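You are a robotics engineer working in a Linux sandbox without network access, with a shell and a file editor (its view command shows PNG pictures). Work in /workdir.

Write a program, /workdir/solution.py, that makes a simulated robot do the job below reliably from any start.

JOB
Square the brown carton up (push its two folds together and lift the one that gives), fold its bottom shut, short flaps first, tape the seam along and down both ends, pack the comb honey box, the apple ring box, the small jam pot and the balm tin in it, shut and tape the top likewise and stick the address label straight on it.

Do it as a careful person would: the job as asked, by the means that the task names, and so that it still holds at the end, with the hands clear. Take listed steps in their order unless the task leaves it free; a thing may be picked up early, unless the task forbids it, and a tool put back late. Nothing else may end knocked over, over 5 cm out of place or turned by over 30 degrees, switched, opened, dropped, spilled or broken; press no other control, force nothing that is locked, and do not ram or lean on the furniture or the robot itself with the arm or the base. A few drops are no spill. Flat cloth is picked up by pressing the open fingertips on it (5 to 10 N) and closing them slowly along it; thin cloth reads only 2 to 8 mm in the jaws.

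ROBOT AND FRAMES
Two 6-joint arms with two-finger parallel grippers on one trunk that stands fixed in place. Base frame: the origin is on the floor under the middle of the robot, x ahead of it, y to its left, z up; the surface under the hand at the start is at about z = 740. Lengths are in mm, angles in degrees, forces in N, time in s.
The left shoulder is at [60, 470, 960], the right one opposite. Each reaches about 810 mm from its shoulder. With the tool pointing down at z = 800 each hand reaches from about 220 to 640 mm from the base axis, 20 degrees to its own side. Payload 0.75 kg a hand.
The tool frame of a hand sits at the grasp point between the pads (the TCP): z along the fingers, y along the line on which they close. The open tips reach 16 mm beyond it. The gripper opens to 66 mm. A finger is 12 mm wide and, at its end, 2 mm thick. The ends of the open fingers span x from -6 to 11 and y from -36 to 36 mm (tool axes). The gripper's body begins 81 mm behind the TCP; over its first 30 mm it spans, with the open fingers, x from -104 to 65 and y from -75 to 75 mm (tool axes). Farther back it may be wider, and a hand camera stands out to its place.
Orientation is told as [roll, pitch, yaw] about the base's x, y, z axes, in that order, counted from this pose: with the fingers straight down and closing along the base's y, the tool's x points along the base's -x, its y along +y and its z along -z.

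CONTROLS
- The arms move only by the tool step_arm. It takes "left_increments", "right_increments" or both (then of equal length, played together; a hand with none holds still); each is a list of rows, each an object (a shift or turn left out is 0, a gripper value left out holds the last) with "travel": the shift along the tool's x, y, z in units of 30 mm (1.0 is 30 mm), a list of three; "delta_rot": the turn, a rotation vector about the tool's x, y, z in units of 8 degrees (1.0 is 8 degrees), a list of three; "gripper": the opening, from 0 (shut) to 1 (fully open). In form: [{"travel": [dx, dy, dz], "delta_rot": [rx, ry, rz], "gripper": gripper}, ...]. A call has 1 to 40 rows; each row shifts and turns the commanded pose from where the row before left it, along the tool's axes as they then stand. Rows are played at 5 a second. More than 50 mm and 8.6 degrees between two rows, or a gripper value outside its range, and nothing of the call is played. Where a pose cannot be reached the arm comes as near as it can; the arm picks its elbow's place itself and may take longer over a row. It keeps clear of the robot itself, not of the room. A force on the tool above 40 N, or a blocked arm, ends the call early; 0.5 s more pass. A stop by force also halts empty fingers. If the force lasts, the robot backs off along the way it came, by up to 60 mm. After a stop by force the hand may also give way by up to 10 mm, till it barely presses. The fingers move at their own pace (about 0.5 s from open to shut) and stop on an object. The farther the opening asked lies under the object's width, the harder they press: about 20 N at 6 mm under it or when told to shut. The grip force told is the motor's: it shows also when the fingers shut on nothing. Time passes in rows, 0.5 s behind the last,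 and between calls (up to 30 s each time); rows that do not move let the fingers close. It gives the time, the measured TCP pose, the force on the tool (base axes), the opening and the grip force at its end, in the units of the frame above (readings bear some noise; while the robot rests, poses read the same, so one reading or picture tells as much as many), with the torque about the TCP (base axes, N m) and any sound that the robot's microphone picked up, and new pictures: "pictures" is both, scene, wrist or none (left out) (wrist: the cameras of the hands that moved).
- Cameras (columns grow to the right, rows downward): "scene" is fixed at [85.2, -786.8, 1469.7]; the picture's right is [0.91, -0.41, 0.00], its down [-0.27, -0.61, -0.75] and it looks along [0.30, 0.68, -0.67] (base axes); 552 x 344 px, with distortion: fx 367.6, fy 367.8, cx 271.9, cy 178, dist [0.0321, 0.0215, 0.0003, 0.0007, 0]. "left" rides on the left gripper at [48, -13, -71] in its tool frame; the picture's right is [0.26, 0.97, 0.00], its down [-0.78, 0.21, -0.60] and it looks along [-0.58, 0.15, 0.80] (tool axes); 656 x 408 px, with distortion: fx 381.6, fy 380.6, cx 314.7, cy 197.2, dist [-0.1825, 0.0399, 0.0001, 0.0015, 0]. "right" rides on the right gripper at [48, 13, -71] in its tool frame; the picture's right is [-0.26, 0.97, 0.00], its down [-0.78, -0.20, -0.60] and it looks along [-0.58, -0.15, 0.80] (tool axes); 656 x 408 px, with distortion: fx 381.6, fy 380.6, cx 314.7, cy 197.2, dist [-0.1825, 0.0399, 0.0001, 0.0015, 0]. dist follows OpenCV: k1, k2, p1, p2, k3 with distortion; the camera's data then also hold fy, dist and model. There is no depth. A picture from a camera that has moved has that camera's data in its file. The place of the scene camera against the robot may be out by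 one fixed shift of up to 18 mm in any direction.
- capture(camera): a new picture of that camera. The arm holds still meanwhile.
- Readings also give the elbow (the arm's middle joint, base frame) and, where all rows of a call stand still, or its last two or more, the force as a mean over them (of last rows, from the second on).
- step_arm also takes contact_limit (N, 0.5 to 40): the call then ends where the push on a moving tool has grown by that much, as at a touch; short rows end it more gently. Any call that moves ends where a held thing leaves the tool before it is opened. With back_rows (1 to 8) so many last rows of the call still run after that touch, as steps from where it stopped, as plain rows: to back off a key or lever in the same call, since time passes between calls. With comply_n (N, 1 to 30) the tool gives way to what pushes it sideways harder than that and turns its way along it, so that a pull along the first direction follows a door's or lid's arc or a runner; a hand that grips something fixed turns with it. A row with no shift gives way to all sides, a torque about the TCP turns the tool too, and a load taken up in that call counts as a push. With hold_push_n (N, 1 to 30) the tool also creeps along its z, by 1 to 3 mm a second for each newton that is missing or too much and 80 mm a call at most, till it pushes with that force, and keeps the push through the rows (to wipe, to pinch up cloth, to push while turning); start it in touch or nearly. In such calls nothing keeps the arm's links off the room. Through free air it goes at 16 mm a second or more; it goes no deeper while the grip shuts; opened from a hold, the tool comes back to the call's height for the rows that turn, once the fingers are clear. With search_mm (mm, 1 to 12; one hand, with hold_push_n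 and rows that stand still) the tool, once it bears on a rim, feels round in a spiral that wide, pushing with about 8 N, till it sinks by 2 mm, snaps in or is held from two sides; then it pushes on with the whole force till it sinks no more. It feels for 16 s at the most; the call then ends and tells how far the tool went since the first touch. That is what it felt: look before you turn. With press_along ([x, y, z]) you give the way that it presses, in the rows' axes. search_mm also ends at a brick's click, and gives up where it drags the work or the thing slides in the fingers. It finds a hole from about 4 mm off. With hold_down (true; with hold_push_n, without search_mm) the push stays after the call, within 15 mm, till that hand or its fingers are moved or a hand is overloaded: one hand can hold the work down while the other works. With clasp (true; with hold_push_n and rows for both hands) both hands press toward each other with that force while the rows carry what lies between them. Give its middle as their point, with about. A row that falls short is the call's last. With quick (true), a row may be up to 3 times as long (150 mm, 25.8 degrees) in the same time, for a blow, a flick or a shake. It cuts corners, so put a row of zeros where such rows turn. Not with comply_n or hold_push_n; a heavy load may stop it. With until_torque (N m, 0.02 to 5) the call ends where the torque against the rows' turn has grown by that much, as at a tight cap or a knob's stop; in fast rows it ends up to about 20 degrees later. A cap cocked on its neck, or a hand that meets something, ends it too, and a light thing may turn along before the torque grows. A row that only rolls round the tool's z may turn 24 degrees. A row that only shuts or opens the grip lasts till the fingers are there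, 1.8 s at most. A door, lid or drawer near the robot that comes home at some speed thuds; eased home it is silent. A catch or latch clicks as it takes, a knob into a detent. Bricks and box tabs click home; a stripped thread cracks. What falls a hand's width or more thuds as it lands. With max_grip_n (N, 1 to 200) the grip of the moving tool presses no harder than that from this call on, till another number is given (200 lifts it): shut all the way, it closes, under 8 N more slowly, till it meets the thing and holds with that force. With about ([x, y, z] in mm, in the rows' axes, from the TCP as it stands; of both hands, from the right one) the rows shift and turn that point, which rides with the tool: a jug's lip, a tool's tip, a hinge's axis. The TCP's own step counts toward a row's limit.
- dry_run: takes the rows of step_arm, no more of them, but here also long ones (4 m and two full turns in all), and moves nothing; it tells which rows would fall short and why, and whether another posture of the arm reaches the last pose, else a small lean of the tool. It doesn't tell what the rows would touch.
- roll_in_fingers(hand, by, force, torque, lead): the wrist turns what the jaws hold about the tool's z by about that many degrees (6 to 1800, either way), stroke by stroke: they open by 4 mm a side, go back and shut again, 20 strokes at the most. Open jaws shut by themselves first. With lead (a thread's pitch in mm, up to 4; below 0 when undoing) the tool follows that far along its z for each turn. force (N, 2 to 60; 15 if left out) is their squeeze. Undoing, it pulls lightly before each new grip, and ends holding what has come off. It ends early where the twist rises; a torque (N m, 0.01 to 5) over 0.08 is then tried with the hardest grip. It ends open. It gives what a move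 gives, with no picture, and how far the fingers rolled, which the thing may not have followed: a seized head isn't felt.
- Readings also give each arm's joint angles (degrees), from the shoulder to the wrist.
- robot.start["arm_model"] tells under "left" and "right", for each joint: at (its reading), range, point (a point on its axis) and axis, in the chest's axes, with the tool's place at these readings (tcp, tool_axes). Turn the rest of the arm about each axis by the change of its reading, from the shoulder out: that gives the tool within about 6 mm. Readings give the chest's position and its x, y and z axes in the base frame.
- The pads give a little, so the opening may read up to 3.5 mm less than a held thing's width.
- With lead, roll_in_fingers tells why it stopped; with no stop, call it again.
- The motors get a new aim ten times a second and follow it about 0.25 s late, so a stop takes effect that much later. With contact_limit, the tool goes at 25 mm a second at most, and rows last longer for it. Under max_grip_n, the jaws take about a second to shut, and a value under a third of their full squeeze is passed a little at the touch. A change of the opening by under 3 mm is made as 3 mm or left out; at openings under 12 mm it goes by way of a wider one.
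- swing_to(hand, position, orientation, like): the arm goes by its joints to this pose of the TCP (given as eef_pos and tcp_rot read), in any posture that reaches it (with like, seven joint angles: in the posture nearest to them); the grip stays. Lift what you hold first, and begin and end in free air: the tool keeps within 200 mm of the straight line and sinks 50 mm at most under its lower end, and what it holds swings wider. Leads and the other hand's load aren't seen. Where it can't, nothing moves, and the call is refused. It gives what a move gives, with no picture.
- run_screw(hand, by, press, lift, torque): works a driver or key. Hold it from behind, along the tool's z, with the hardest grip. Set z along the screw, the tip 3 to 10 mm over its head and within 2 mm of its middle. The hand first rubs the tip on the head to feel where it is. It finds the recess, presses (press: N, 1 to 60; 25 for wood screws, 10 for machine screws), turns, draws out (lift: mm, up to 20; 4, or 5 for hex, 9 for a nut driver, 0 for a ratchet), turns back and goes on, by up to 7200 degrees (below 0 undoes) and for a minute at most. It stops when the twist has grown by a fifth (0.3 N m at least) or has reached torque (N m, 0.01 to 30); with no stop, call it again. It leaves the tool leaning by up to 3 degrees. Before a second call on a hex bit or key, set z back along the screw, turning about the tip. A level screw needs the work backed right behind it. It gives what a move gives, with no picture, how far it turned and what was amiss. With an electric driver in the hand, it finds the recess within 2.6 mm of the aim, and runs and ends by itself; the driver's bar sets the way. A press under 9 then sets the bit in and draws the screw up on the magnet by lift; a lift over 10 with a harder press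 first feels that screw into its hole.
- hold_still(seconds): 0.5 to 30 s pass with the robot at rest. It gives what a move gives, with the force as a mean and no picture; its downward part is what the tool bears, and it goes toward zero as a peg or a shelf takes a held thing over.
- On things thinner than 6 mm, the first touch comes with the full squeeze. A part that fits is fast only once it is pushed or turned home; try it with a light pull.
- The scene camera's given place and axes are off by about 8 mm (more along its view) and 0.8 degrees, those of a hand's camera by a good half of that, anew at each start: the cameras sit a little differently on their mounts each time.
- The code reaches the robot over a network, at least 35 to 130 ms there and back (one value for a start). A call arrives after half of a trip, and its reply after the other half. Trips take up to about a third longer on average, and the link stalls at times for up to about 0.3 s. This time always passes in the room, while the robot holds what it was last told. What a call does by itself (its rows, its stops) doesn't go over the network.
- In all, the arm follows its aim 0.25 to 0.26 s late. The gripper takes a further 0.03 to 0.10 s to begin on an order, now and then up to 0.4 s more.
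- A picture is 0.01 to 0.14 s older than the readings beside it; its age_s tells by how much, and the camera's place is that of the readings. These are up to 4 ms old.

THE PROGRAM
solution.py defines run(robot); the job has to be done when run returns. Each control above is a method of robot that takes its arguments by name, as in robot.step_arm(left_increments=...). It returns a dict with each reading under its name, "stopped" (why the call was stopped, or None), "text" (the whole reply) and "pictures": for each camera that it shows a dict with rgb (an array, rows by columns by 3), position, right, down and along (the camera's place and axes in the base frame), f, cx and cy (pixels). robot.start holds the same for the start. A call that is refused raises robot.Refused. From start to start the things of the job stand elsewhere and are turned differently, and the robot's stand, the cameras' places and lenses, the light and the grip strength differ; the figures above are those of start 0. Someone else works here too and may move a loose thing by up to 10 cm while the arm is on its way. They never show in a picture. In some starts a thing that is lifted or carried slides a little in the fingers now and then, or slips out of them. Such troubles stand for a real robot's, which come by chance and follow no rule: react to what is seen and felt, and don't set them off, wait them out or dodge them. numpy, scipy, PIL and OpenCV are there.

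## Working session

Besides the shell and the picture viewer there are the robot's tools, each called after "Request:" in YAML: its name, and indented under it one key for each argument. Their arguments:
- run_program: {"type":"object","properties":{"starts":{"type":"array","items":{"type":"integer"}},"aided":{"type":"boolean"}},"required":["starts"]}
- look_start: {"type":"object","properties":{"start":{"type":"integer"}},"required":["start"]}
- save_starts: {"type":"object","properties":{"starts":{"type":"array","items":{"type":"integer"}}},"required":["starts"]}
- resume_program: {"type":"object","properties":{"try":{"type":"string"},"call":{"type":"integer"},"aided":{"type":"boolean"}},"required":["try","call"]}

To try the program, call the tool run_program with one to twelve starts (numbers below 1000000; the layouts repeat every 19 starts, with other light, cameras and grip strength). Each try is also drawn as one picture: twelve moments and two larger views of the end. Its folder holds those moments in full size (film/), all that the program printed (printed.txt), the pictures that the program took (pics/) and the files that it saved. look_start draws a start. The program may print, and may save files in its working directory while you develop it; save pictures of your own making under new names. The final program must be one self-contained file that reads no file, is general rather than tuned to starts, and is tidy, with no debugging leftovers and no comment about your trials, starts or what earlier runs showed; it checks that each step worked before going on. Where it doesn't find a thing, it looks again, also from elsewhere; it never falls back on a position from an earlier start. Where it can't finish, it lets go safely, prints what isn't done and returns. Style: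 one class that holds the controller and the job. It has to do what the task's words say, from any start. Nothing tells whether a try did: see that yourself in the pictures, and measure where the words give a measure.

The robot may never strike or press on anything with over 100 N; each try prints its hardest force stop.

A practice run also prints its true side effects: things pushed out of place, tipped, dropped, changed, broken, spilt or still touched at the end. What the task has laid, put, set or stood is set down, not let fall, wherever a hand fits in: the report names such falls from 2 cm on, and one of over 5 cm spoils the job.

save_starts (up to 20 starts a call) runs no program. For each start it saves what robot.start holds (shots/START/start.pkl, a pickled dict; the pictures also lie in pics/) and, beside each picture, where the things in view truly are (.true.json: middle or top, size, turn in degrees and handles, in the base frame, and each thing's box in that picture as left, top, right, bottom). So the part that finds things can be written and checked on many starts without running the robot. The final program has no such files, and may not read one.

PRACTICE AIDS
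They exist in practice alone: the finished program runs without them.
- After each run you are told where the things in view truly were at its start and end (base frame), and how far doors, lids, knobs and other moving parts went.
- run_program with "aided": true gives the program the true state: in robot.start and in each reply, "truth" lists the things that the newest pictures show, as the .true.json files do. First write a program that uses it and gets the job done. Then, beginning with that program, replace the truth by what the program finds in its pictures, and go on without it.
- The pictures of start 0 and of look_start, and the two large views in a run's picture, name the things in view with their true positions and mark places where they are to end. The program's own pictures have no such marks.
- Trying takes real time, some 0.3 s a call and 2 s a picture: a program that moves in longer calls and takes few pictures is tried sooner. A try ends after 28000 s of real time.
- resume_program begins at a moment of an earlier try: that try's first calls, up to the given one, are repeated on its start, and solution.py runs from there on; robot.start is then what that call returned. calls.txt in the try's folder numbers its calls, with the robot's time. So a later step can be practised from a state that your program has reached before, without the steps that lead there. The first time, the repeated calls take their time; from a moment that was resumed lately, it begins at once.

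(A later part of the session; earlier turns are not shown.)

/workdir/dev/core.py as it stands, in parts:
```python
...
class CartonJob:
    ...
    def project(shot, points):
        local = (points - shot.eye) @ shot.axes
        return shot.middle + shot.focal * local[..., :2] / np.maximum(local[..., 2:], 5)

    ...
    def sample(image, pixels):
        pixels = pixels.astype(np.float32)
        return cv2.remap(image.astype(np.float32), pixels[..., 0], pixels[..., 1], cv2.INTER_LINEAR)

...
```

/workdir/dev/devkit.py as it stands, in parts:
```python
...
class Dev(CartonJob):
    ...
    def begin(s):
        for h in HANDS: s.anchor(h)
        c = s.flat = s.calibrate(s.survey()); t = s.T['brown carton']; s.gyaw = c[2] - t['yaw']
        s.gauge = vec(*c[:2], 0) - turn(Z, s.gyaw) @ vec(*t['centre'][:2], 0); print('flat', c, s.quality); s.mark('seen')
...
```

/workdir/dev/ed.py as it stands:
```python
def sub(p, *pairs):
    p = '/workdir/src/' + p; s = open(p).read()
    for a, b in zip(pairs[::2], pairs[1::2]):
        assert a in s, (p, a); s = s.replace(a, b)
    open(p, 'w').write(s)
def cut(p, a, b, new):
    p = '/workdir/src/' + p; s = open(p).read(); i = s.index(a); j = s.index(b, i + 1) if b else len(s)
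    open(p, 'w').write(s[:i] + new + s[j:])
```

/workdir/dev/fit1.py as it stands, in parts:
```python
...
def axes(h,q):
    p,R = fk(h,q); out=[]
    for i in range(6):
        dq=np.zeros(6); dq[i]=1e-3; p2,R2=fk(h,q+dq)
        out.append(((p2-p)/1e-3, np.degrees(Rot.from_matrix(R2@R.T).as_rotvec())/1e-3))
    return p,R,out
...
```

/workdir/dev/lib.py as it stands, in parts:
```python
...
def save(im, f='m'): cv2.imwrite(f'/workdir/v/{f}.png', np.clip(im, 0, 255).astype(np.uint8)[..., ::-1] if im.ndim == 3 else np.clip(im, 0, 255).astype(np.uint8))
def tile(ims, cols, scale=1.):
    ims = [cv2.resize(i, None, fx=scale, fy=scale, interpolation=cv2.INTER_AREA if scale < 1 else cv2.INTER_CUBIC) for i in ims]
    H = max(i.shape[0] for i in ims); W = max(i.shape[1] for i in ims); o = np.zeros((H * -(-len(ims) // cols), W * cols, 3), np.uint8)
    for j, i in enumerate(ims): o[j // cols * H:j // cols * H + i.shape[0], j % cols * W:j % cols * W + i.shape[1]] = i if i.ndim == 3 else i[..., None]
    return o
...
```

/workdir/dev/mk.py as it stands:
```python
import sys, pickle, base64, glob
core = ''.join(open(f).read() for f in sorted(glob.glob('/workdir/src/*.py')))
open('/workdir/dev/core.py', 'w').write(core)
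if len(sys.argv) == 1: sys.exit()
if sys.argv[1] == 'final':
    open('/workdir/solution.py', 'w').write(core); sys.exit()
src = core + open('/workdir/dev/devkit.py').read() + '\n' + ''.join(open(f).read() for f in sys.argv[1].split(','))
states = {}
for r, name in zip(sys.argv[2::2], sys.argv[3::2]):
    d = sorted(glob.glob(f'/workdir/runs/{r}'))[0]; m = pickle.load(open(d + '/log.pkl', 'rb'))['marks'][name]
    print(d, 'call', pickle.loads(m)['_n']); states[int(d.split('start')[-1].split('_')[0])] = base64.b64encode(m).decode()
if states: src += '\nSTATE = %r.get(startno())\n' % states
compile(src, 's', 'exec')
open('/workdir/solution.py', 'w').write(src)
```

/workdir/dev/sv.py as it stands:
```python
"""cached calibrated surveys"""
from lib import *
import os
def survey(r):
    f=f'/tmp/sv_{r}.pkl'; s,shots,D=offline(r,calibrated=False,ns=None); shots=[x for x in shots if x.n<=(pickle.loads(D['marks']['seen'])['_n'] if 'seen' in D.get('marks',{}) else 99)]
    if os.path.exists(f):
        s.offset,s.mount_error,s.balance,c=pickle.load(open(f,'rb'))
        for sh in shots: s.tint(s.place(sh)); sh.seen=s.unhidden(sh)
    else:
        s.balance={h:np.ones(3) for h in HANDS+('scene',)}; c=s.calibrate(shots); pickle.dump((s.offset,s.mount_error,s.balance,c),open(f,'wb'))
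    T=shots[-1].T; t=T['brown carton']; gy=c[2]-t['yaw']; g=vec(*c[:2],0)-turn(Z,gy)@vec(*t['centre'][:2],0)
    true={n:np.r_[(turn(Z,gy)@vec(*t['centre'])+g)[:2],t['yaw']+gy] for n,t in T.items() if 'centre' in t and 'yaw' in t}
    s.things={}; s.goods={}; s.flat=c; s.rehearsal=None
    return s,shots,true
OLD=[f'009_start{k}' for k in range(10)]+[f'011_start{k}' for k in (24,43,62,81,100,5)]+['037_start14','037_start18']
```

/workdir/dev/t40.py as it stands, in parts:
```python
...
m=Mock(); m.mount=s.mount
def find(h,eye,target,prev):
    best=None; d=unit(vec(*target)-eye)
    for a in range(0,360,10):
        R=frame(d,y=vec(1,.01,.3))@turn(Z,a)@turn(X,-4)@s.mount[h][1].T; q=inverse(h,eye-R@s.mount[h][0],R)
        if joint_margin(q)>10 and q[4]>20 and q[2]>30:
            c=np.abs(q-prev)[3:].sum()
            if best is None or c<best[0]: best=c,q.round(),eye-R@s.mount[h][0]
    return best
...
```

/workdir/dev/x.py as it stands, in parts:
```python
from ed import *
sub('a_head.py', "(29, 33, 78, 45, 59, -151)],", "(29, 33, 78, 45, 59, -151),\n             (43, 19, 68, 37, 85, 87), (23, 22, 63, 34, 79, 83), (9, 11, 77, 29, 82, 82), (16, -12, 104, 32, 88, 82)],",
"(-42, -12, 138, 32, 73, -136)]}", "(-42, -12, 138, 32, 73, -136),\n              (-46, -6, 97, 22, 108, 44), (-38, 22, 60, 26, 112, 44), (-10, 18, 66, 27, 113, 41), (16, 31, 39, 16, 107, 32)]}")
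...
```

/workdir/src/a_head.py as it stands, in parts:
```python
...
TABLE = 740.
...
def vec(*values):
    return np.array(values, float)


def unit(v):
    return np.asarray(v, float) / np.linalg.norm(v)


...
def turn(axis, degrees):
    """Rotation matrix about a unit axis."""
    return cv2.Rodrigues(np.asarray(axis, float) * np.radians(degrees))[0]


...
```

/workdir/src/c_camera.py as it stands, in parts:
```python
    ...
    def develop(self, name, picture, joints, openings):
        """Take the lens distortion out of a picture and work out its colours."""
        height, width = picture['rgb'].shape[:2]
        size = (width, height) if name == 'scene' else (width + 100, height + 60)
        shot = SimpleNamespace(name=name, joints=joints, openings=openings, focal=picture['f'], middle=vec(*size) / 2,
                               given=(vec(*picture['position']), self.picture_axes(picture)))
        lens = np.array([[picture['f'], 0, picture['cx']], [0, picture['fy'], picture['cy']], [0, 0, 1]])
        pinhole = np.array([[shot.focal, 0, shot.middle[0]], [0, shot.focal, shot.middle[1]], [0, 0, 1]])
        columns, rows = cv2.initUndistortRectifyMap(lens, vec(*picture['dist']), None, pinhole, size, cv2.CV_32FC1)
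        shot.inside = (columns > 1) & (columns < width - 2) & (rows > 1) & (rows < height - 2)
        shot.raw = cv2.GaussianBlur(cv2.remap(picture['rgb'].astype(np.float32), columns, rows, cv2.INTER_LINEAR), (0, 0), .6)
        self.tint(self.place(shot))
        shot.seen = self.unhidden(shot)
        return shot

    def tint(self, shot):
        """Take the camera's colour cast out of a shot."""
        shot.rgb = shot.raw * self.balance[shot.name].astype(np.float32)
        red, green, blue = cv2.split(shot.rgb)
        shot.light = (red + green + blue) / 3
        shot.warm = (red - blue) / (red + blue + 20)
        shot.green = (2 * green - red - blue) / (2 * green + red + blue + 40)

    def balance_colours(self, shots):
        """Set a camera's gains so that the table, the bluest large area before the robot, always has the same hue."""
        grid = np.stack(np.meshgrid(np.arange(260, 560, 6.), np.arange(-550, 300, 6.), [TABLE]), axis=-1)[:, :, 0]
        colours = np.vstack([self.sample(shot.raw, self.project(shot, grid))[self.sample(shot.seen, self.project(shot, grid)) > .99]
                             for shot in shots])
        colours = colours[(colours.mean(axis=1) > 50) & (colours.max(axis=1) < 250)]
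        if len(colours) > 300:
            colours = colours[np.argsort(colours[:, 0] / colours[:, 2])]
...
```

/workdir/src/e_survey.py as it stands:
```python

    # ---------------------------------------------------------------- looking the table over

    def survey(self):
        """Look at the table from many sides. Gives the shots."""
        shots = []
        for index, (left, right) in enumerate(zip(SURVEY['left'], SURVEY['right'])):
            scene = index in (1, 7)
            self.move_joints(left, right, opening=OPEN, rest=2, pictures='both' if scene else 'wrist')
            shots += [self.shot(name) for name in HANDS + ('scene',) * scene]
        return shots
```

```bash
cd /workdir/dev; cat fake.py mock.py e19.py e24.py e28.py e31.py top.py; ls ../runs | tail -70 | tr '\n' ' '; ls ../shots | tr '\n' ' '; df -h /workdir | tail -1
```

```text
"""kinematic dry run of solution.py: python3 fake.py runglob call"""
import sys, os, pickle, glob, numpy as np, cv2, runpy, shutil
from core import *
d = sorted(glob.glob('/workdir/runs/' + sys.argv[1]))[0]; D = pickle.load(open(d + '/log.pkl', 'rb')); L = [l for l in D['log'] if l['n'] == int(sys.argv[2])][0]
k = d.split('start')[-1]; w = f'/tmp/fake_start{k}'; shutil.rmtree(w, ignore_errors=True); os.makedirs(w); os.chdir(w)
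pics = {x['args'][0]: x['args'][1] for x in pickle.load(open('/workdir/runs/011_start24/log.pkl', 'rb'))['shots']}
for x in D['shots']:
    if x['n'] <= L['n'] or x['args'][0] not in pics: pics[x['args'][0]] = x['args'][1]
class Robot:
    class Refused(Exception): pass
    def __init__(s):
        s.r = dict(L['rep']); s.r['pictures'] = pics; s.r['text'] = ''; s.r['stopped'] = None; s.start = dict(s.r)
        s.P = {h: (vec(*s.r[h + '_eef_pos']), Rotation.from_euler('xyz', s.r[h + '_tcp_rot'], degrees=True).as_matrix() @ TOOL_DOWN) for h in HANDS}
        if 'aim' in L: s.P = dict(L['aim'])
    def out(s):
        for h in HANDS:
            q = inverse(h, *s.P[h], vec(*s.r[h + '_joint angles'])[[0, 1, 3, 4, 5, 6]]); q = q - CartonJob.lead(SimpleNamespace(in_hand=None), h, q, 0); p, R = forward(h, q)
            s.r[h + '_eef_pos'] = p.tolist(); s.r[h + '_tcp_rot'] = Rotation.from_matrix(R @ TOOL_DOWN).as_euler('xyz', degrees=True).tolist(); s.r[h + '_joint angles'] = list(np.insert(q, 2, 0))
        return dict(s.r)
    def step_arm(s, **kw):
        for h in HANDS:
            for row in kw.get(h + '_increments', []):
                p, R = s.P[h]; s.P[h] = p + R @ vec(*row['travel']) * 30, R @ turn(vec(*row.get('delta_rot', (0, 0, 0))), 8)
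                if 'gripper' in row: s.r[h + '_grip_width'] = row['gripper'] * 66
        s.r['clock'] += .5 + .2 * max(len(kw.get(h + '_increments', [])) for h in HANDS); return s.out()
    def swing_to(s, hand, position, orientation, like=None):
        s.P[hand] = vec(*position), Rotation.from_euler('xyz', orientation, degrees=True).as_matrix() @ TOOL_DOWN; return s.out()
    def __getattr__(s, n): return lambda **kw: s.out()
runpy.run_path('/workdir/solution.py')['run'](Robot())
print(''.join(l[:200] for l in open('out.txt') if not l.startswith('#') or '-v' in sys.argv))
from lib import *
import traceback
class Mock(CartonJob):
    """records joint tracks, no robot"""
    def __init__(s):
        s.load = {h: [] for h in HANDS}; s.stand = s.boxes([block((-300, 150), (-620, 620), (700, 805)), block((-160, -40), (-60, 60), (800, 1800))]); s.in_hand = GUN_GRIP
        s.offset = {h: np.zeros(6) for h in HANDS}; s.goal = {h: vec(*REST[h]) for h in HANDS}; s.reading = {h + '_grip_width': 66 for h in HANDS}; s.things = {}; s.rec = []; s.tag = ''; s.jump = True; s.rehearsal = None; s.goods = {}
    def read_joints(s, h): return s.goal[h]
    def settle(s, *a, **k): pass
    def mark(s, n): pass
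    def travel(s, h, p, R, opening=None, **k):
        if not s.jump: return super().travel(h, p, R, opening, **k)
        q = inverse(h, p, R)
        if joint_margin(q) < 0: raise RuntimeError(f'{h} cannot reach {p.round()}')
        return s.play({h: [(q, opening)]})
    def play(s, tracks, **k):
        if s.rehearsal: return s.rehearse_rows(tracks)
        line = next((f.lineno for f in traceback.extract_stack()[::-1] if f.name not in ('play', 'move', 'move_both', 'travel', 'shift', 'grip', 'move_joints')), 0)
        for step in zip(*tracks.values()):
            for h, (q, o) in zip(tracks, step):
                s.goal[h] = q
                if o is not None: s.reading[h + '_grip_width'] = o
            s.rec.append((line, dict(s.goal), {h: s.opening(h) for h in HANDS}, list(tracks), {h: list(s.load[h]) for h in HANDS}, dict(s.things)))
        return True
    def worst(s, every=2):
        W = {}; keep = s.load
        for line, Q, O, moved, load, things in s.rec[::every]:
            s.load = load; B = {h: s.arm_balls(h, Q[h], O[h]) for h in HANDS}; a, b = B.values()
            v = {'apart': (np.linalg.norm(a[:, None, :3] - b[None, :, :3], axis=2) - a[:, 3:] - b[:, 3]).min() - 20}
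            for h in moved:
                q = Q[h]; c = h[0]; v.update({c + 'lim': joint_margin(q) - 3, c + 'q3': q[2] - 22, c + 'q5': q[4] - 10, c + 'stand': s.gap(B[h], s.stand) - 38, c + 'table': (B[h][8:21, 2] - B[h][8:21, 3]).min() - TABLE - 5})
                for n, so in things.items():
                    if n != 'carton': v[c + n[:9]] = s.gap(B[h], s.boxes(so))
            for k, x in v.items():
                if k not in W or x < W[k][0]: W[k] = (x, line)
        s.load = keep; s.rec = []
        return ' '.join(f'{k}={x:.0f}@{l}' for k, (x, l) in sorted(W.items(), key=lambda i: i[1][0]) if x < 15)
    def attempt(s, f, *a):
        try: f(*a); return s.worst()
        except RuntimeError as e:
            s.rec = []; return 'FAIL ' + str(e) + ' @' + str([f.lineno for f in traceback.extract_tb(e.__traceback__)][1:3])
def standing(c, yaw, dz, flaps=0):
    s = Mock(); s.note_carton(vec(*c, dz - 51), turn(Z, yaw) @ turn(X, -90), 90, [[flaps] * 4, [0 if dz > 900 else 90] * 4]); return s
from lay import layouts
LAY = layouts()
def furnish(s, k, skip=()):
    for n, t in LAY[k].items():
        if n in ('comb honey box', 'apple ring box', 'small jam pot', 'balm tin', 'label feeder', 'red tape gun', 'address label', 'leaflet') and n not in skip:
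            h = vec(*t['size']) / 2 + .5; s.things[n] = [vec(*t['centre']) + block(*[(-a, a) for a in h]) @ turn(Z, t['yaw']).T]
            if n == 'leaflet': s.things[n] = [vec(*t['centre']) + block((-210, 210), (-20, 0), (-160, 165)) @ (turn(Z, t['yaw']) @ turn(X, -33)).T]
            if n == 'red tape gun': del s.things[n]; s.things['tape gun'] = [vec(*t['centre']) + b @ turn(Z, t['yaw']).T for b in (block((-17, 93), (-48, 63), (-29, 31)), block((93, 154), (-63, 5), (-29, 29)), block((-154, -17), (-30, -4), (-29, 20)))]
    return s
def why(s, h, p):
    q = inverse(h, *p[:2])
    if q is None: return 'far'
    b = s.arm_balls(h, q, p[2] if len(p) > 2 and p[2] is not None else 66)
    v = dict(lim=joint_margin(q) - 3, q3=q[2] - 22, q5=q[4] - 10, stand=s.gap(b, s.stand) - 38, table=(b[8:21, 2] - b[8:21, 3]).min() - TABLE - 5)
    for k, so in s.things.items():
        g = [s.gap(x[None], s.boxes(so)) for x in b]; v[f'{k[:9]}#{np.argmin(g)}'] = min(g)
    return ' '.join(f'{k}={x:.0f}' for k, x in sorted(v.items(), key=lambda i: i[1]) if x < 15)
def handpts(pose, n=9):
    """surface samples of the true finger shape and the body"""
    p, R, o = pose; P = []
    for z in np.linspace(17, -66, 28):
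        t = min(17 - z, 62); x0, x1 = -2 - .356 * t, 8 + .204 * t; y0, y1 = .095 * t, 1.8 + .425 * t
        P += [(x, sd * (o / 2 + y), z) for x in np.linspace(x0, x1, 4) for y in (y0, y1) for sd in (-1, 1)]
    for b in (((-27, 27), (-76, 76), (-66, -100)), ((-104, 65), (-32, 32), (-70, -140))): P += list(block(*[np.linspace(*r, n) for r in b]))
    return np.c_[p + np.array(P) @ R.T, np.zeros(len(P))]
def gunpose(s):
    p, G = s.tpose('red tape gun'); s.gun = vec(*p[:2], np.degrees(np.arctan2(G[1, 0], G[0, 0])))
def deckof(s):
    m, R = s.tc()[:2]; u = R[:, 0] * -np.sign(R[1, 0]); return m + 51 * Z, np.column_stack([u, np.cross(Z, u), Z])
def truegun(s):
    t = s.T['red tape gun']; c = s.true(t['centre']); h = s.true(t['handles'][0]); yaw = t['yaw'] + s.gyaw; tp, tR = s.pose('right')
    from scipy.optimize import least_squares
    G0 = tR @ s.in_hand[1].T
    def f(r):
        G = turn(r, 1) @ G0
        return np.r_[c + G @ vec(-94, -17, 0) - h, 1.5 * (np.degrees(np.arccos(np.clip(G[2, 2], -1, 1))) - t['tilt']), .3 * (G[:, 1] - tR[:, 1]) * 57]
    G = turn(least_squares(f, np.zeros(3)).x, 1) @ G0
    return c, G
def rep(s, tag=''):
    known = ('wall', 'flap', 'box', 'pot', 'tin', 'feeder', 'leaflet', 'carton', 'inside')
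    new = {k: {a: b for a, b in t.items() if a not in ('name', 'box', '_n', 'foot_top_z')} for k, t in s.T.items() if not any(k.endswith(x) for x in known) and k not in ('red tape gun', 'address label') and t['_n'] >= s.robot.n - 1}
    tp, tR = s.pose('right'); c, G = truegun(s); o, D = deckof(s)
    print('  ', tag, 'roller', (D.T @ (c + G @ ROLLER - o)).round(), 'tcp in gun', (G.T @ (tp - c)).round(), 'turn', turn_vector(G.T @ tR @ GUN_GRIP[1].T).round(), 'F', s.force('right').round(), 'M', s.reading['right_moment'], 'e', (tp - s.goal_pose('right')[0]).round(), 'n', s.robot.n, new or '')
def step(s, *a, **k):
    s.move(right=[s.roller(*x) for x in a], **{'speed': 40, **k}); s.look('left', 'scene'); rep(s, a[-1])

def regrip(s):
    c, G = truegun(s); tp, tR = s.pose('right'); s.in_hand = G.T @ (tp - c), G.T @ tR
def tgoods(s, names=GOODS):
    s.__dict__.setdefault('goods', {})
    for n in names: p, R = s.tpose(n); s.note_good(n, (*p[:2], np.degrees(np.arctan2(R[1, 0], R[0, 0]))))
def pick(s, hand, name, style):
    s.travel(hand, *s.good_grasp(name, s.goods[name], style, 80)); s.look(hand, 'scene'); old = s.goods[name].copy()
    if not fake():
        tgoods(s, [name]); s.goods[name][2] = old[2] + wrap(s.goods[name][2] - old[2], 180) * (GOODS[name][0] > 60); print('  moved', name, s.goods[name] - old, style)
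    CartonJob.pick(s, hand, name, style); s.look(hand); print('  held', s.opening(hand), s.reading[hand + '_grasp_force'], (s.tpose(name)[0] - s.pose(hand)[0]) @ s.pose(hand)[1], s.T[name]['tilt'])
def stow(s, name, *a):
    CartonJob.stow(s, name, *a); s.locate(); D = s.deck(vec(0, 0, 0), np.eye(3)); print('  in', [(n[-8:], ((s.tpose(n)[0] - D[0]) @ D[1]).round(), s.T[n]['tilt']) for n in list(GOODS)[:list(GOODS).index(name) + 1]])
Dev.pick = pick; Dev.stow = stow
def exp(s):
    s.show = ''; s.quiet = True; s.carton.flaps[1] = 90
    s.stand_up(vec(385, -205)); s.grip('right', 40); s.shift('right', 80 * Z); s.park('right'); s.locate(); s.mark('over'); tgoods(s); t = time.process_time()
    s.pack(); print(time.process_time() - t); s.park('right'); s.locate(); s.mark('packed')
def exp(s):
    s.show = ''; s.quiet = True; s.locate(); c = s.perform
    def perform(a, *k): c(a, *k); s.mark(a.__name__)
    Dev.perform = lambda s, a, *k: perform(a, *k)
    s.take_gun(); s.perform(s.start_tape, (12, 16, 8, 4)); s.perform(s.end_tape, s.holds(), (47, 44, 50)); s.park('left'); s.put_gun_back()
    s.park('right'); s.locate(); s.mark('closed')
    s.view('right', vec(480, -480, 930), vec(427, -321, 790)); s.view('left', vec(300, 80, 960), vec(343, -88, 790)); s.mark('end')
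def lab(s, tag=''):
    t = s.T['address label']; m, R = s.tc()[:2]; u = R[:, 0] * -np.sign(R[1, 0]); D = np.column_stack([u, np.cross(Z, u), Z])
    print('   ', s.robot.n, t['_n'], 'label', (s.true(t['centre']) - m - 51 * Z) @ D, 'yaw', round(wrap(t['yaw'] + s.gyaw + 90 - np.degrees(np.arctan2(u[1], u[0])), 180), 1), 'tilt', t['tilt'], t['foot_top_z'], 'carton', m.round(), 'F', s.force('left').round(), s.force('right').round())
def probe(s):
    if not s.rehearsal: s.look('left', 'right', 'scene'); lab(s)
Dev.probe = probe
def exp(s):
    s.show = ''; s.quiet = True; s.things.pop('address label'); s.load['left'] = [(3, 0, 45, 25), (3, 0, 85, 30)]; s.park('right')
    s.perform(s.lay_label, (-90,), (0, 20, -20, 40, -40), (70, 55, 80), (0, 180)); s.load['left'] = []; s.park('left', 'right'); s.probe(); s.mark('done')
    s.view('right', vec(380, -230, 1020), vec(420, -165, 846))
from lib import *
def mosaic(s, shots):
    xs, ys = np.arange(900, 50, -4.), np.arange(600, -1000, -4.); grid = np.stack(np.meshgrid(xs, ys, [TABLE], indexing='ij'), axis=-1)[:, :, 0]
    acc = 0; wt = 1e-12
    for sh in shots:
        px = s.project(sh, grid); w = s.sample(sh.seen, px) * ((grid - sh.eye) @ sh.axes[:, 2] > 50) * ((sh.eye[2] - TABLE) / np.linalg.norm(grid - sh.eye, axis=2)) ** 12
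        acc = acc + w[..., None] * s.sample(sh.rgb, px); wt = wt + w
    im = np.ascontiguousarray((acc / wt[..., None]).clip(0, 255).astype(np.uint8))
    for x in (200, 400, 600): cv2.line(im, (0, (900 - x) // 4), (399, (900 - x) // 4), (255, 255, 255), 1)
    cv2.line(im, (150, 0), (150, 212), (255, 255, 255)); return im
if __name__ == '__main__':
    ims = []
    for k in (0, 1, 2, 3, 4, 6, 7, 8, 9):
        s, shots, D = offline(f'009_start{k}'); s.calibrate(shots); im = mosaic(s, shots); cv2.putText(im, str(k), (3, 14), 0, .5, (255, 255, 0)); ims.append(im)
    save(tile(ims, 3))
009_start1 009_start2 009_start3 009_start4 009_start5 009_start6 009_start7 009_start8 009_start9 010_start24 010_start43 010_start5 011_start100 011_start24 011_start43 011_start5 011_start62 011_start81 012_start24 013_start43 014_start43 015_start24 016_start24 017_start24 018_start24 019_start24 020_start24 021_start24 022_start24 023_start24 024_start24 025_start24 026_start24 027_start24 028_start24 029_start24 030_start24 031_start24 032_start24 033_start24 034_start24 035_start24 036_start10 036_start11 036_start12 036_start13 036_start14 036_start15 036_start16 036_start17 036_start18 037_start14 037_start18 038_start18 039_start18 040_start18 041_start18 042_start18 043_start18 044_start18 045_start18 046_start18 047_start18 048_start18 049_start18 050_start18 051_start18 052_start18 053_start18 054_start18 0 1 10 11 12 13 14 15 16 17 18 2 3 4 5 6 7 8 9 /dev/vda        252G  3.8G   78G   5% /
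```

```bash
cd /workdir/dev; python3 mk.py; cat > t42.py <<'E'
from sv import *
def mosaic(s, shots, h, xs, ys):
    grid = np.stack(np.meshgrid(xs, ys, [TABLE + h], indexing='ij'), axis=-1)[:, :, 0]
    acc = 0; wt = 1e-12
    for sh in shots:
        px = s.project(sh, grid); d = np.linalg.norm(grid - sh.eye, axis=2)
        w = s.sample(sh.seen, px) * ((grid - sh.eye) @ sh.axes[:, 2] > 50) * ((sh.eye[2] - TABLE - h) / d) ** 3 * (300 / d) ** 2
        acc = acc + w[..., None] * s.sample(sh.rgb, px); wt = wt + w
    return (acc / wt[..., None]).clip(0, 255).astype(np.uint8)
ims = []
for r in ('009_start0', '009_start3', '009_start7'):
    s, shots, true = survey(r)
    for h in (33, 75):
        ims.append(mosaic(s, shots, h, np.arange(850, 150, -2.), np.arange(480, -900, -2.)))
save(tile(ims, 2))
E
rm -f ../v/m.png; time python3 t42.py
```

```text
real	0m3.377s
user	0m3.282s
sys	0m0.550s
```

View /workdir/v/m.png

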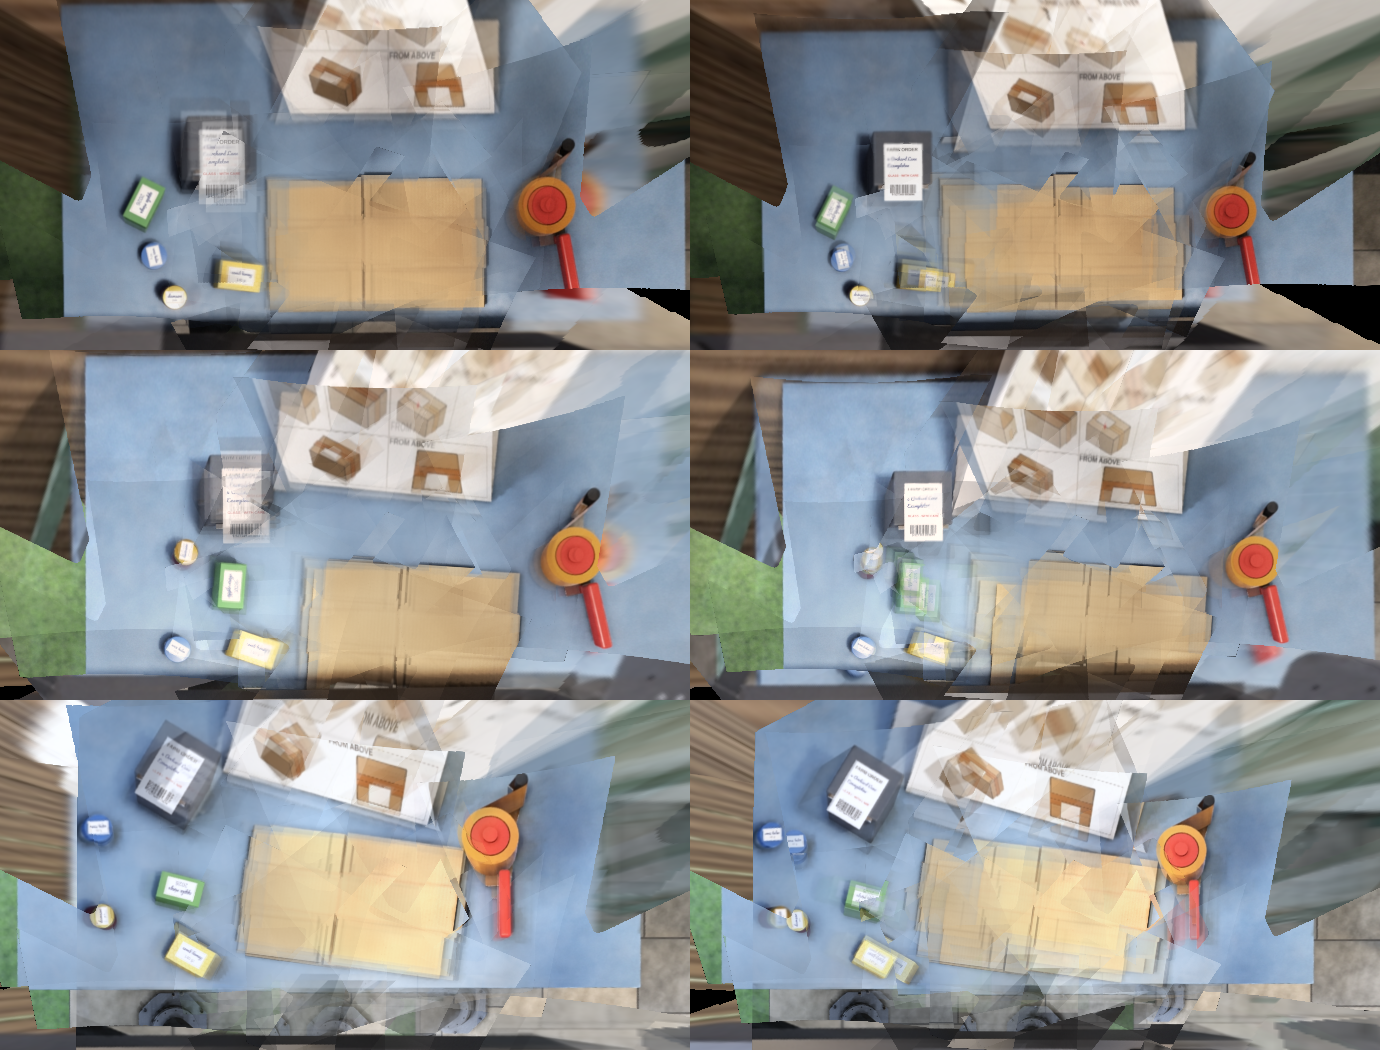

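```bash
cd /workdir/dev; sed -i "s/        if n in ('label feeder', 'leaflet'): t = t + (0, 0, 90)/        if t is None: t = vec(0, 0, 0)\n        if n in ('label feeder', 'leaflet'): t = t + (0, 0, 90)/" t43.py; time python3 t43.py
```

```text
start0   | 0.73   1   1  -0 | 0.93  -1   1  -0 | 0.59  -0   2  -0 | 0.88   1   2  -0 | 0.80  -1   4  -0 | 0.95   0   1   1 | 0.88 -297 -637 -89 14s
start1   | 0.81   2   1  -1 | 0.89   1   1  -1 | 0.80   0  -1  -0 | 0.85   1   1  -0 | 0.84  -4   5   0 | 0.96  -0   0   0 | 0.91 -206 -677 -78 14s
start2   | 0.73   2   1  -0 | 0.89   3  -1  -0 | 0.69   3   2  -0 | 0.91   0  -1  -0 | 0.69  -6   5  -5 | 0.95   3  -1  -0 | 0.92 -106  -3  -0 14s
start3   | 0.63  -1   4  -0 | 0.85  -1   2  -0 | 0.67  -2   1   0 | 0.56   1   5  -0 | 0.85  -1   6   2 | 0.86   2   2   1 | 0.82 -109 -26   3 14s
start4   | 0.88   1   0  -0 | 0.94  -1  -0  -0 | 0.58 -245 -106   0 | 0.93   0  -0  -0 | 0.73  -2   1   3 | 0.96  -0  -0  -0 | 0.90 -107  -0   1 14s
start5   | 0.80   1   1  -0 | 0.82  -0  -0   1 | 0.89  -0   0   0 | 0.96  -2   0  -0 | 0.79  -1   3  -0 | 0.95  -0   1  -0 | 0.91 -107   1   1 14s
start6   | 0.70  -1  -0  -0 | 0.89  -1  -0   1 | 0.52   0   1  -0 | 0.49 none         | 0.85  -1   5   1 | 0.93  -0   1   1 | 0.83 -105   2   1 14s
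start7   | 0.82   2   2   1 | 0.88   1  -0  -0 | 0.82   2  -0  -0 | 0.81   3  -2  -0 | 0.80  -5   3   1 | 0.94   3   0  -0 | 0.85 -181 -666  74 15s
start8   | 0.74  -3  -1   1 | 0.86  -2   1  -0 | 0.84  -4  -1  -0 | 0.96  -6  -1  -0 | 0.85   0   1   1 | 0.96  -4   3  -0 | 0.90 -346 -702 -84 14s
start9   | 0.87  -0   1  -0 | 0.86   1   1  -1 | 0.84   1   0  -0 | 0.95  -0   0  -0 | 0.84  -2   3  -0 | 0.92   1   0  -0 | 0.93 -249 -624 -90 14s
start24  | 0.77   1   1   1 | 0.82  -1   0  -0 | 0.83   1   0  -0 | 0.95  -1   0  -0 | 0.75  -2   3   1 | 0.95  -1   1   1 | 0.85 -248 -632 -90 14s
start43  | 0.80   0   1  -0 | 0.81  -1  -0  -0 | 0.86  -1  -0  -0 | 0.95  -2   1  -0 | 0.76  -2   2  -0 | 0.95  -1   0  -0 | 0.88 -249 -632 -89 14s
start62  | 0.80   2   2  -0 | 0.87  -0   0   1 | 0.89   1  -0   0 | 0.94  -1  -0  -0 | 0.78  -3   3  -0 | 0.95  -0   0   1 | 0.93 -248 -633 -89 14s
start81  | 0.78   1   1   1 | 0.78  -1   0  -0 | 0.85   0   0  -0 | 0.95  -1   0  -0 | 0.76  -2   4   1 | 0.95   0   1  -0 | 0.89 -248 -632 -89 13s
start100 | 0.77   1   1   1 | 0.78  -0  -0  -0 | 0.81   1  -0   0 | 0.95  -1   1  -0 | 0.73  -2   2  -0 | 0.95  -0   0  -0 | 0.87 -248 -632 -89 14s
start5   | 0.79   0   1  -0 | 0.83  -1   0  -0 | 0.90   0  -0   0 | 0.95  -1  -0  -0 | 0.78  -2   3  -0 | 0.95   0   0  -0 | 0.90 -107   1   1 14s
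start14  | 0.71  -0   2   0 | 0.84  -1  -1   0 | 0.74  -1   0   0 | 0.95  -4   1   0 | 0.63   2   8  -5 | 0.95  -2   1   0 | 0.80 -106   5   0 14s
start18  | 0.63   1   1  -2 | 0.72  -2   1  -1 | 0.78  -1  -1   0 | 0.77  -0   0  -0 | 0.86  -3   5   0 | 0.94  -1  -1   0 | 0.91 -107   3   0 14s
real	2m11.998s
user	4m17.629s
sys	0m2.472s
```

```bash
cd /workdir/dev; cat > t44.py <<'E'
from sv import *
ims = []
def crop(s, shots, p, h, cols, half=70, k=1):
    g = np.stack(np.meshgrid(np.arange(half, -half, -k*.7), np.arange(half, -half, -k*.7), [0], indexing='ij'), axis=-1)[:, :, 0] @ turn(Z, p[2]).T + (p[0], p[1], TABLE + h)
    v = s.surface(shots, g); return [v.rgb.clip(0, 255).astype(np.uint8), (np.stack([getattr(v, c) for c in cols], -1) * 255).astype(np.uint8)]
for r, n, h, c in (('009_start4', 'small jam pot', 39, 'yellow'), ('009_start6', 'small jam pot', 39, 'yellow'), ('009_start6', 'balm tin', 26, 'blue'), ('009_start3', 'balm tin', 26, 'blue'), ('009_start0', 'small jam pot', 39, 'yellow'), ('037_start18', 'comb honey box', 30, 'yellow')):
    s, shots, true = survey(r); ims += crop(s, shots, true[n], h, ('white', c, 'table'))
for r in ('009_start2', '037_start14', '009_start5'):
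    s, shots, true = survey(r); ims += crop(s, shots, true['red tape gun'], 50, ('red', 'orange', 'table'), 175, 2.5)
save(tile(ims, 6))
E
rm -f ../v/m.png; python3 t44.py
```

```text
(no output)
```

View /workdir/v/m.png

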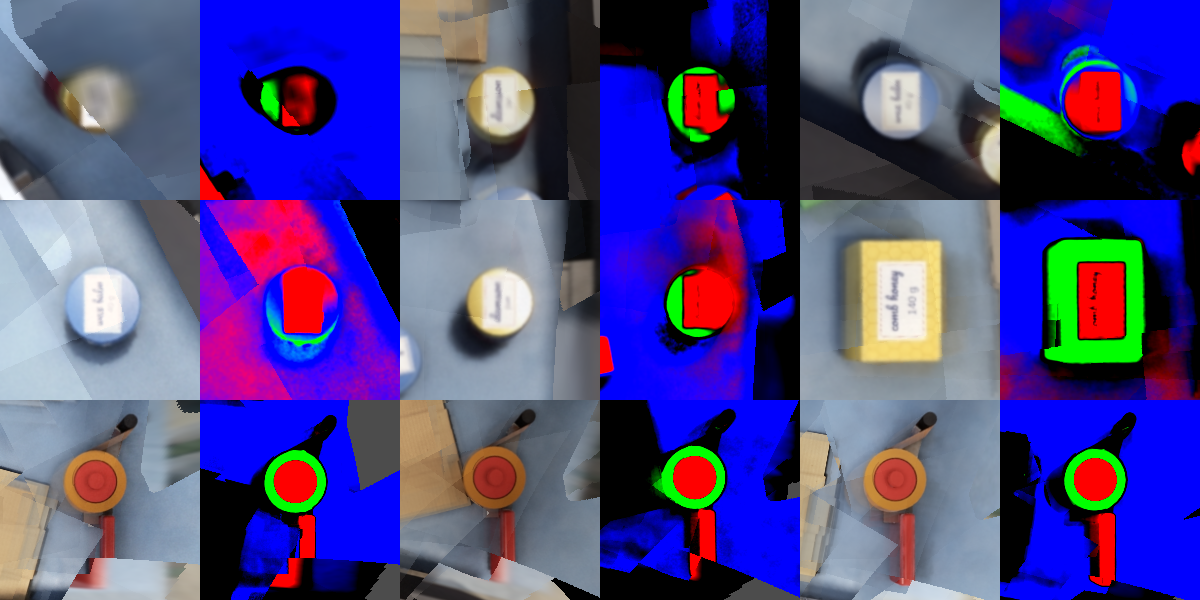

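```bash
cd /workdir/dev; python3 - <<'E'
from ed import *
cut('e_survey.py', "    def surface(", "    def find(", '''    def surface(self, shots, colour, corner, down, across, size):
        """A flat grid's share of a colour, blended from the shots that face it best; nan where none sees it."""
        total, weights, normal = 0., 0., unit(np.cross(down, across))
        for shot in shots:
            height = (shot.eye - corner) @ normal
            if height > 20:
                weight = shot.seen * np.maximum(shot.rays @ (-normal @ shot.axes).astype(np.float32), 0) ** 6 * np.float32(300 / height) ** 2
                lens = np.array([[shot.focal, 0, shot.middle[0]], [0, shot.focal, shot.middle[1]], [0, 0, 1]])
                warp = lens @ shot.axes.T @ np.column_stack([across, down, corner - shot.eye])
                part, share = (cv2.warpPerspective(image, warp, size[::-1], flags=cv2.INTER_LINEAR | cv2.WARP_INVERSE_MAP)
                               for image in (weight * self.colour(shot, colour), weight))
                total, weights = total + part, weights + share
        return np.where(weights > 1e-3, total / np.maximum(weights, 1e-3), np.full(size, np.nan, np.float32))

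    def match(self, shots, zones, middle, reach, yaws, step):
        """Where a pattern fits best, seen from above: a score from 0 to 1, and x, y and yaw.

        Each zone of the pattern has a height, a colour, a box that it fills and a box that it leaves out.
        """
        half = int(max(np.hypot(*(np.abs(zone[2][:2]) + zone[2][2:4])) for zone in zones) / step) + 1
        xs, ys = (centre + step * np.arange(-int(far / step) - half, int(far / step) + half + 1) for centre, far in zip(middle, reach))
        views = [np.nan_to_num(self.surface(shots, colour, vec(xs[0], ys[0], TABLE + height), step * X, step * Y, (len(xs), len(ys))), nan=.25)
                 for height, colour, _, _ in zones]
        cells = np.stack(np.meshgrid(*[np.arange(-half, half + 1.) * step] * 2, indexing='ij'), axis=-1)
        best = -1., None
        for yaw in yaws:
            local, score = cells @ turn(Z, yaw)[:2, :2], 1.
            for view, (_, _, fills, spares) in zip(views, zones):
                mask = ramp(beyond(local, *fills), step / 2, -step / 2) * (ramp(beyond(local, *spares), -step / 2, step / 2) if spares else 1)
                score = score * np.maximum(cv2.matchTemplate(view, (mask / mask.sum()).astype(np.float32), cv2.TM_CCORR), .01)
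            i, j = np.unravel_index(score.argmax(), score.shape)
            if score[i, j] > best[0]:
                best = float(score[i, j]), vec(xs[half + i], ys[half + j], yaw)
        return best[0] ** (1 / len(zones)), best[1]

''')
sub('c_camera.py', "        shot.warm, shot.green = hues(shot.rgb)\n", '''        red, green, blue = cv2.split(shot.rgb)
        shot.warm = (red - blue) / (red + blue + 20)
        shot.green = (2 * green - red - blue) / (2 * green + red + blue + 40)
        shot.colours = {}

    @staticmethod
    def colour(shot, name):
        """How much each pixel of a shot has of a colour, from 0 to 1."""
        if name not in shot.colours:
            shot.colours[name] = COLOURS[name](shot).astype(np.float32)
        return shot.colours[name]
''', "        shot.raw = cv2.Gauss", """        flat = (np.stack(np.meshgrid(*map(np.arange, size)), axis=-1) - shot.middle) / shot.focal
        shot.rays = (np.dstack([flat, np.ones(size[::-1])]) / np.sqrt(1 + (flat ** 2).sum(axis=2, keepdims=True))).astype(np.float32)
        shot.raw = cv2.Gauss""")
cut('a_head.py', "def hues(", "def beyond(", "")
sub('a_head.py', "PATTERNS = {", """COLOURS = {
    'white': lambda shot: ramp(np.abs(shot.warm + .01), .11, .06) * ramp(np.abs(shot.green), .06, .03) * ramp(shot.light, 140, 180),
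    'grey': lambda shot: ramp(np.abs(shot.warm + .04), .13, .08) * ramp(shot.light, 165, 130),
    'tinted': lambda shot: 1 - COLOURS['white'](shot),
    'yellow': lambda shot: ramp(shot.warm, .04, .12) * ramp(shot.green, .02, .045),
    'green': lambda shot: ramp(shot.green, .04, .09) * ramp(shot.warm, .2, .12),
    'blue': lambda shot: ramp(shot.warm, -.16, -.24),
    'red': lambda shot: ramp(shot.green, -.06, -.14),
    'orange': lambda shot: ramp(shot.warm, .3, .4) * ramp(shot.green, -.1, -.05),
    'table': lambda shot: ramp(shot.warm, -.04, -.09) * ramp(shot.warm, -.28, -.22) * ramp(np.abs(shot.green), .06, .03)}
PATTERNS = {""", "(38, 7.5, 35, 35, 35), None), (54, 'orange', (38, 7.5, 55, 55, 55), (38, 7.5, 39, 39, 39))", "(37, 10, 37, 37, 37), None), (54, 'orange', (37, 10, 55, 55, 55), (37, 10, 39, 39, 39))")
E
python3 mk.py
cat > e32.py <<'E'
def exp(s):
    s.show = ''; s.quiet = True; s.begin()
E
python3 mk.py e32.py; time python3 t43.py 009_start{0,2,3,4,6,7} 037_start{14,18}
```

```text
start0   | 0.83  -0   0  -0 | 0.92  -1   1  -0 | 0.65  -0   2   0 | 0.88   1   2  -0 | 0.81  -1   2  -1 | 0.91   0   1   1 | 0.85 -296 -637 -89 7s
start2   | 0.78   2   1  -0 | 0.89   3  -1  -0 | 0.74   3   2  -0 | 0.87   0  -1  -0 | 0.74  -6   2  -3 | 0.93   3  -1  -0 | 0.91 -106  -2  -0 7s
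start3   | 0.77  -1   3  -0 | 0.84  -1   2  -0 | 0.75  -1   1   0 | 0.62   1   5  -0 | 0.85  -1   4  -0 | 0.88   2   2   1 | 0.83 -108 -21   2 7s
start4   | 0.92  -0   0  -0 | 0.93  -1  -0  -0 | 0.59 -245 -107   0 | 0.94   0  -1   0 | 0.80  -1   1  -0 | 0.95  -0  -0  -0 | 0.87 -107   1   1 7s
start6   | 0.77  -1  -0  -0 | 0.88  -1  -0   1 | 0.58   0   1  -0 | 0.54   5   7  -0 | 0.88  -1   4  -0 | 0.92  -0   1   1 | 0.83 -105   2   1 7s
start7   | 0.86   2   1   1 | 0.87   1  -0  -0 | 0.79   2  -0  -0 | 0.81   3  -2  -0 | 0.86  -4   1  -0 | 0.93   4  -1  -0 | 0.85 -178 -667  74 7s
start14  | 0.83  -0   1  -1 | 0.88  -1  -1   0 | 0.75  -1   0  -0 | 0.94  -4   1   0 | 0.74   3   2  -1 | 0.93  -2   1   0 | 0.77 -107  16  -2 7s
start18  | 0.73   1  -1   0 | 0.77  -1  -0   0 | 0.79  -1  -1   0 | 0.81  -0   0  -0 | 0.87  -2   3  -1 | 0.92   0   0   0 | 0.90 -106   3   0 7s
real	0m32.938s
user	1m1.235s
sys	0m2.453s
```

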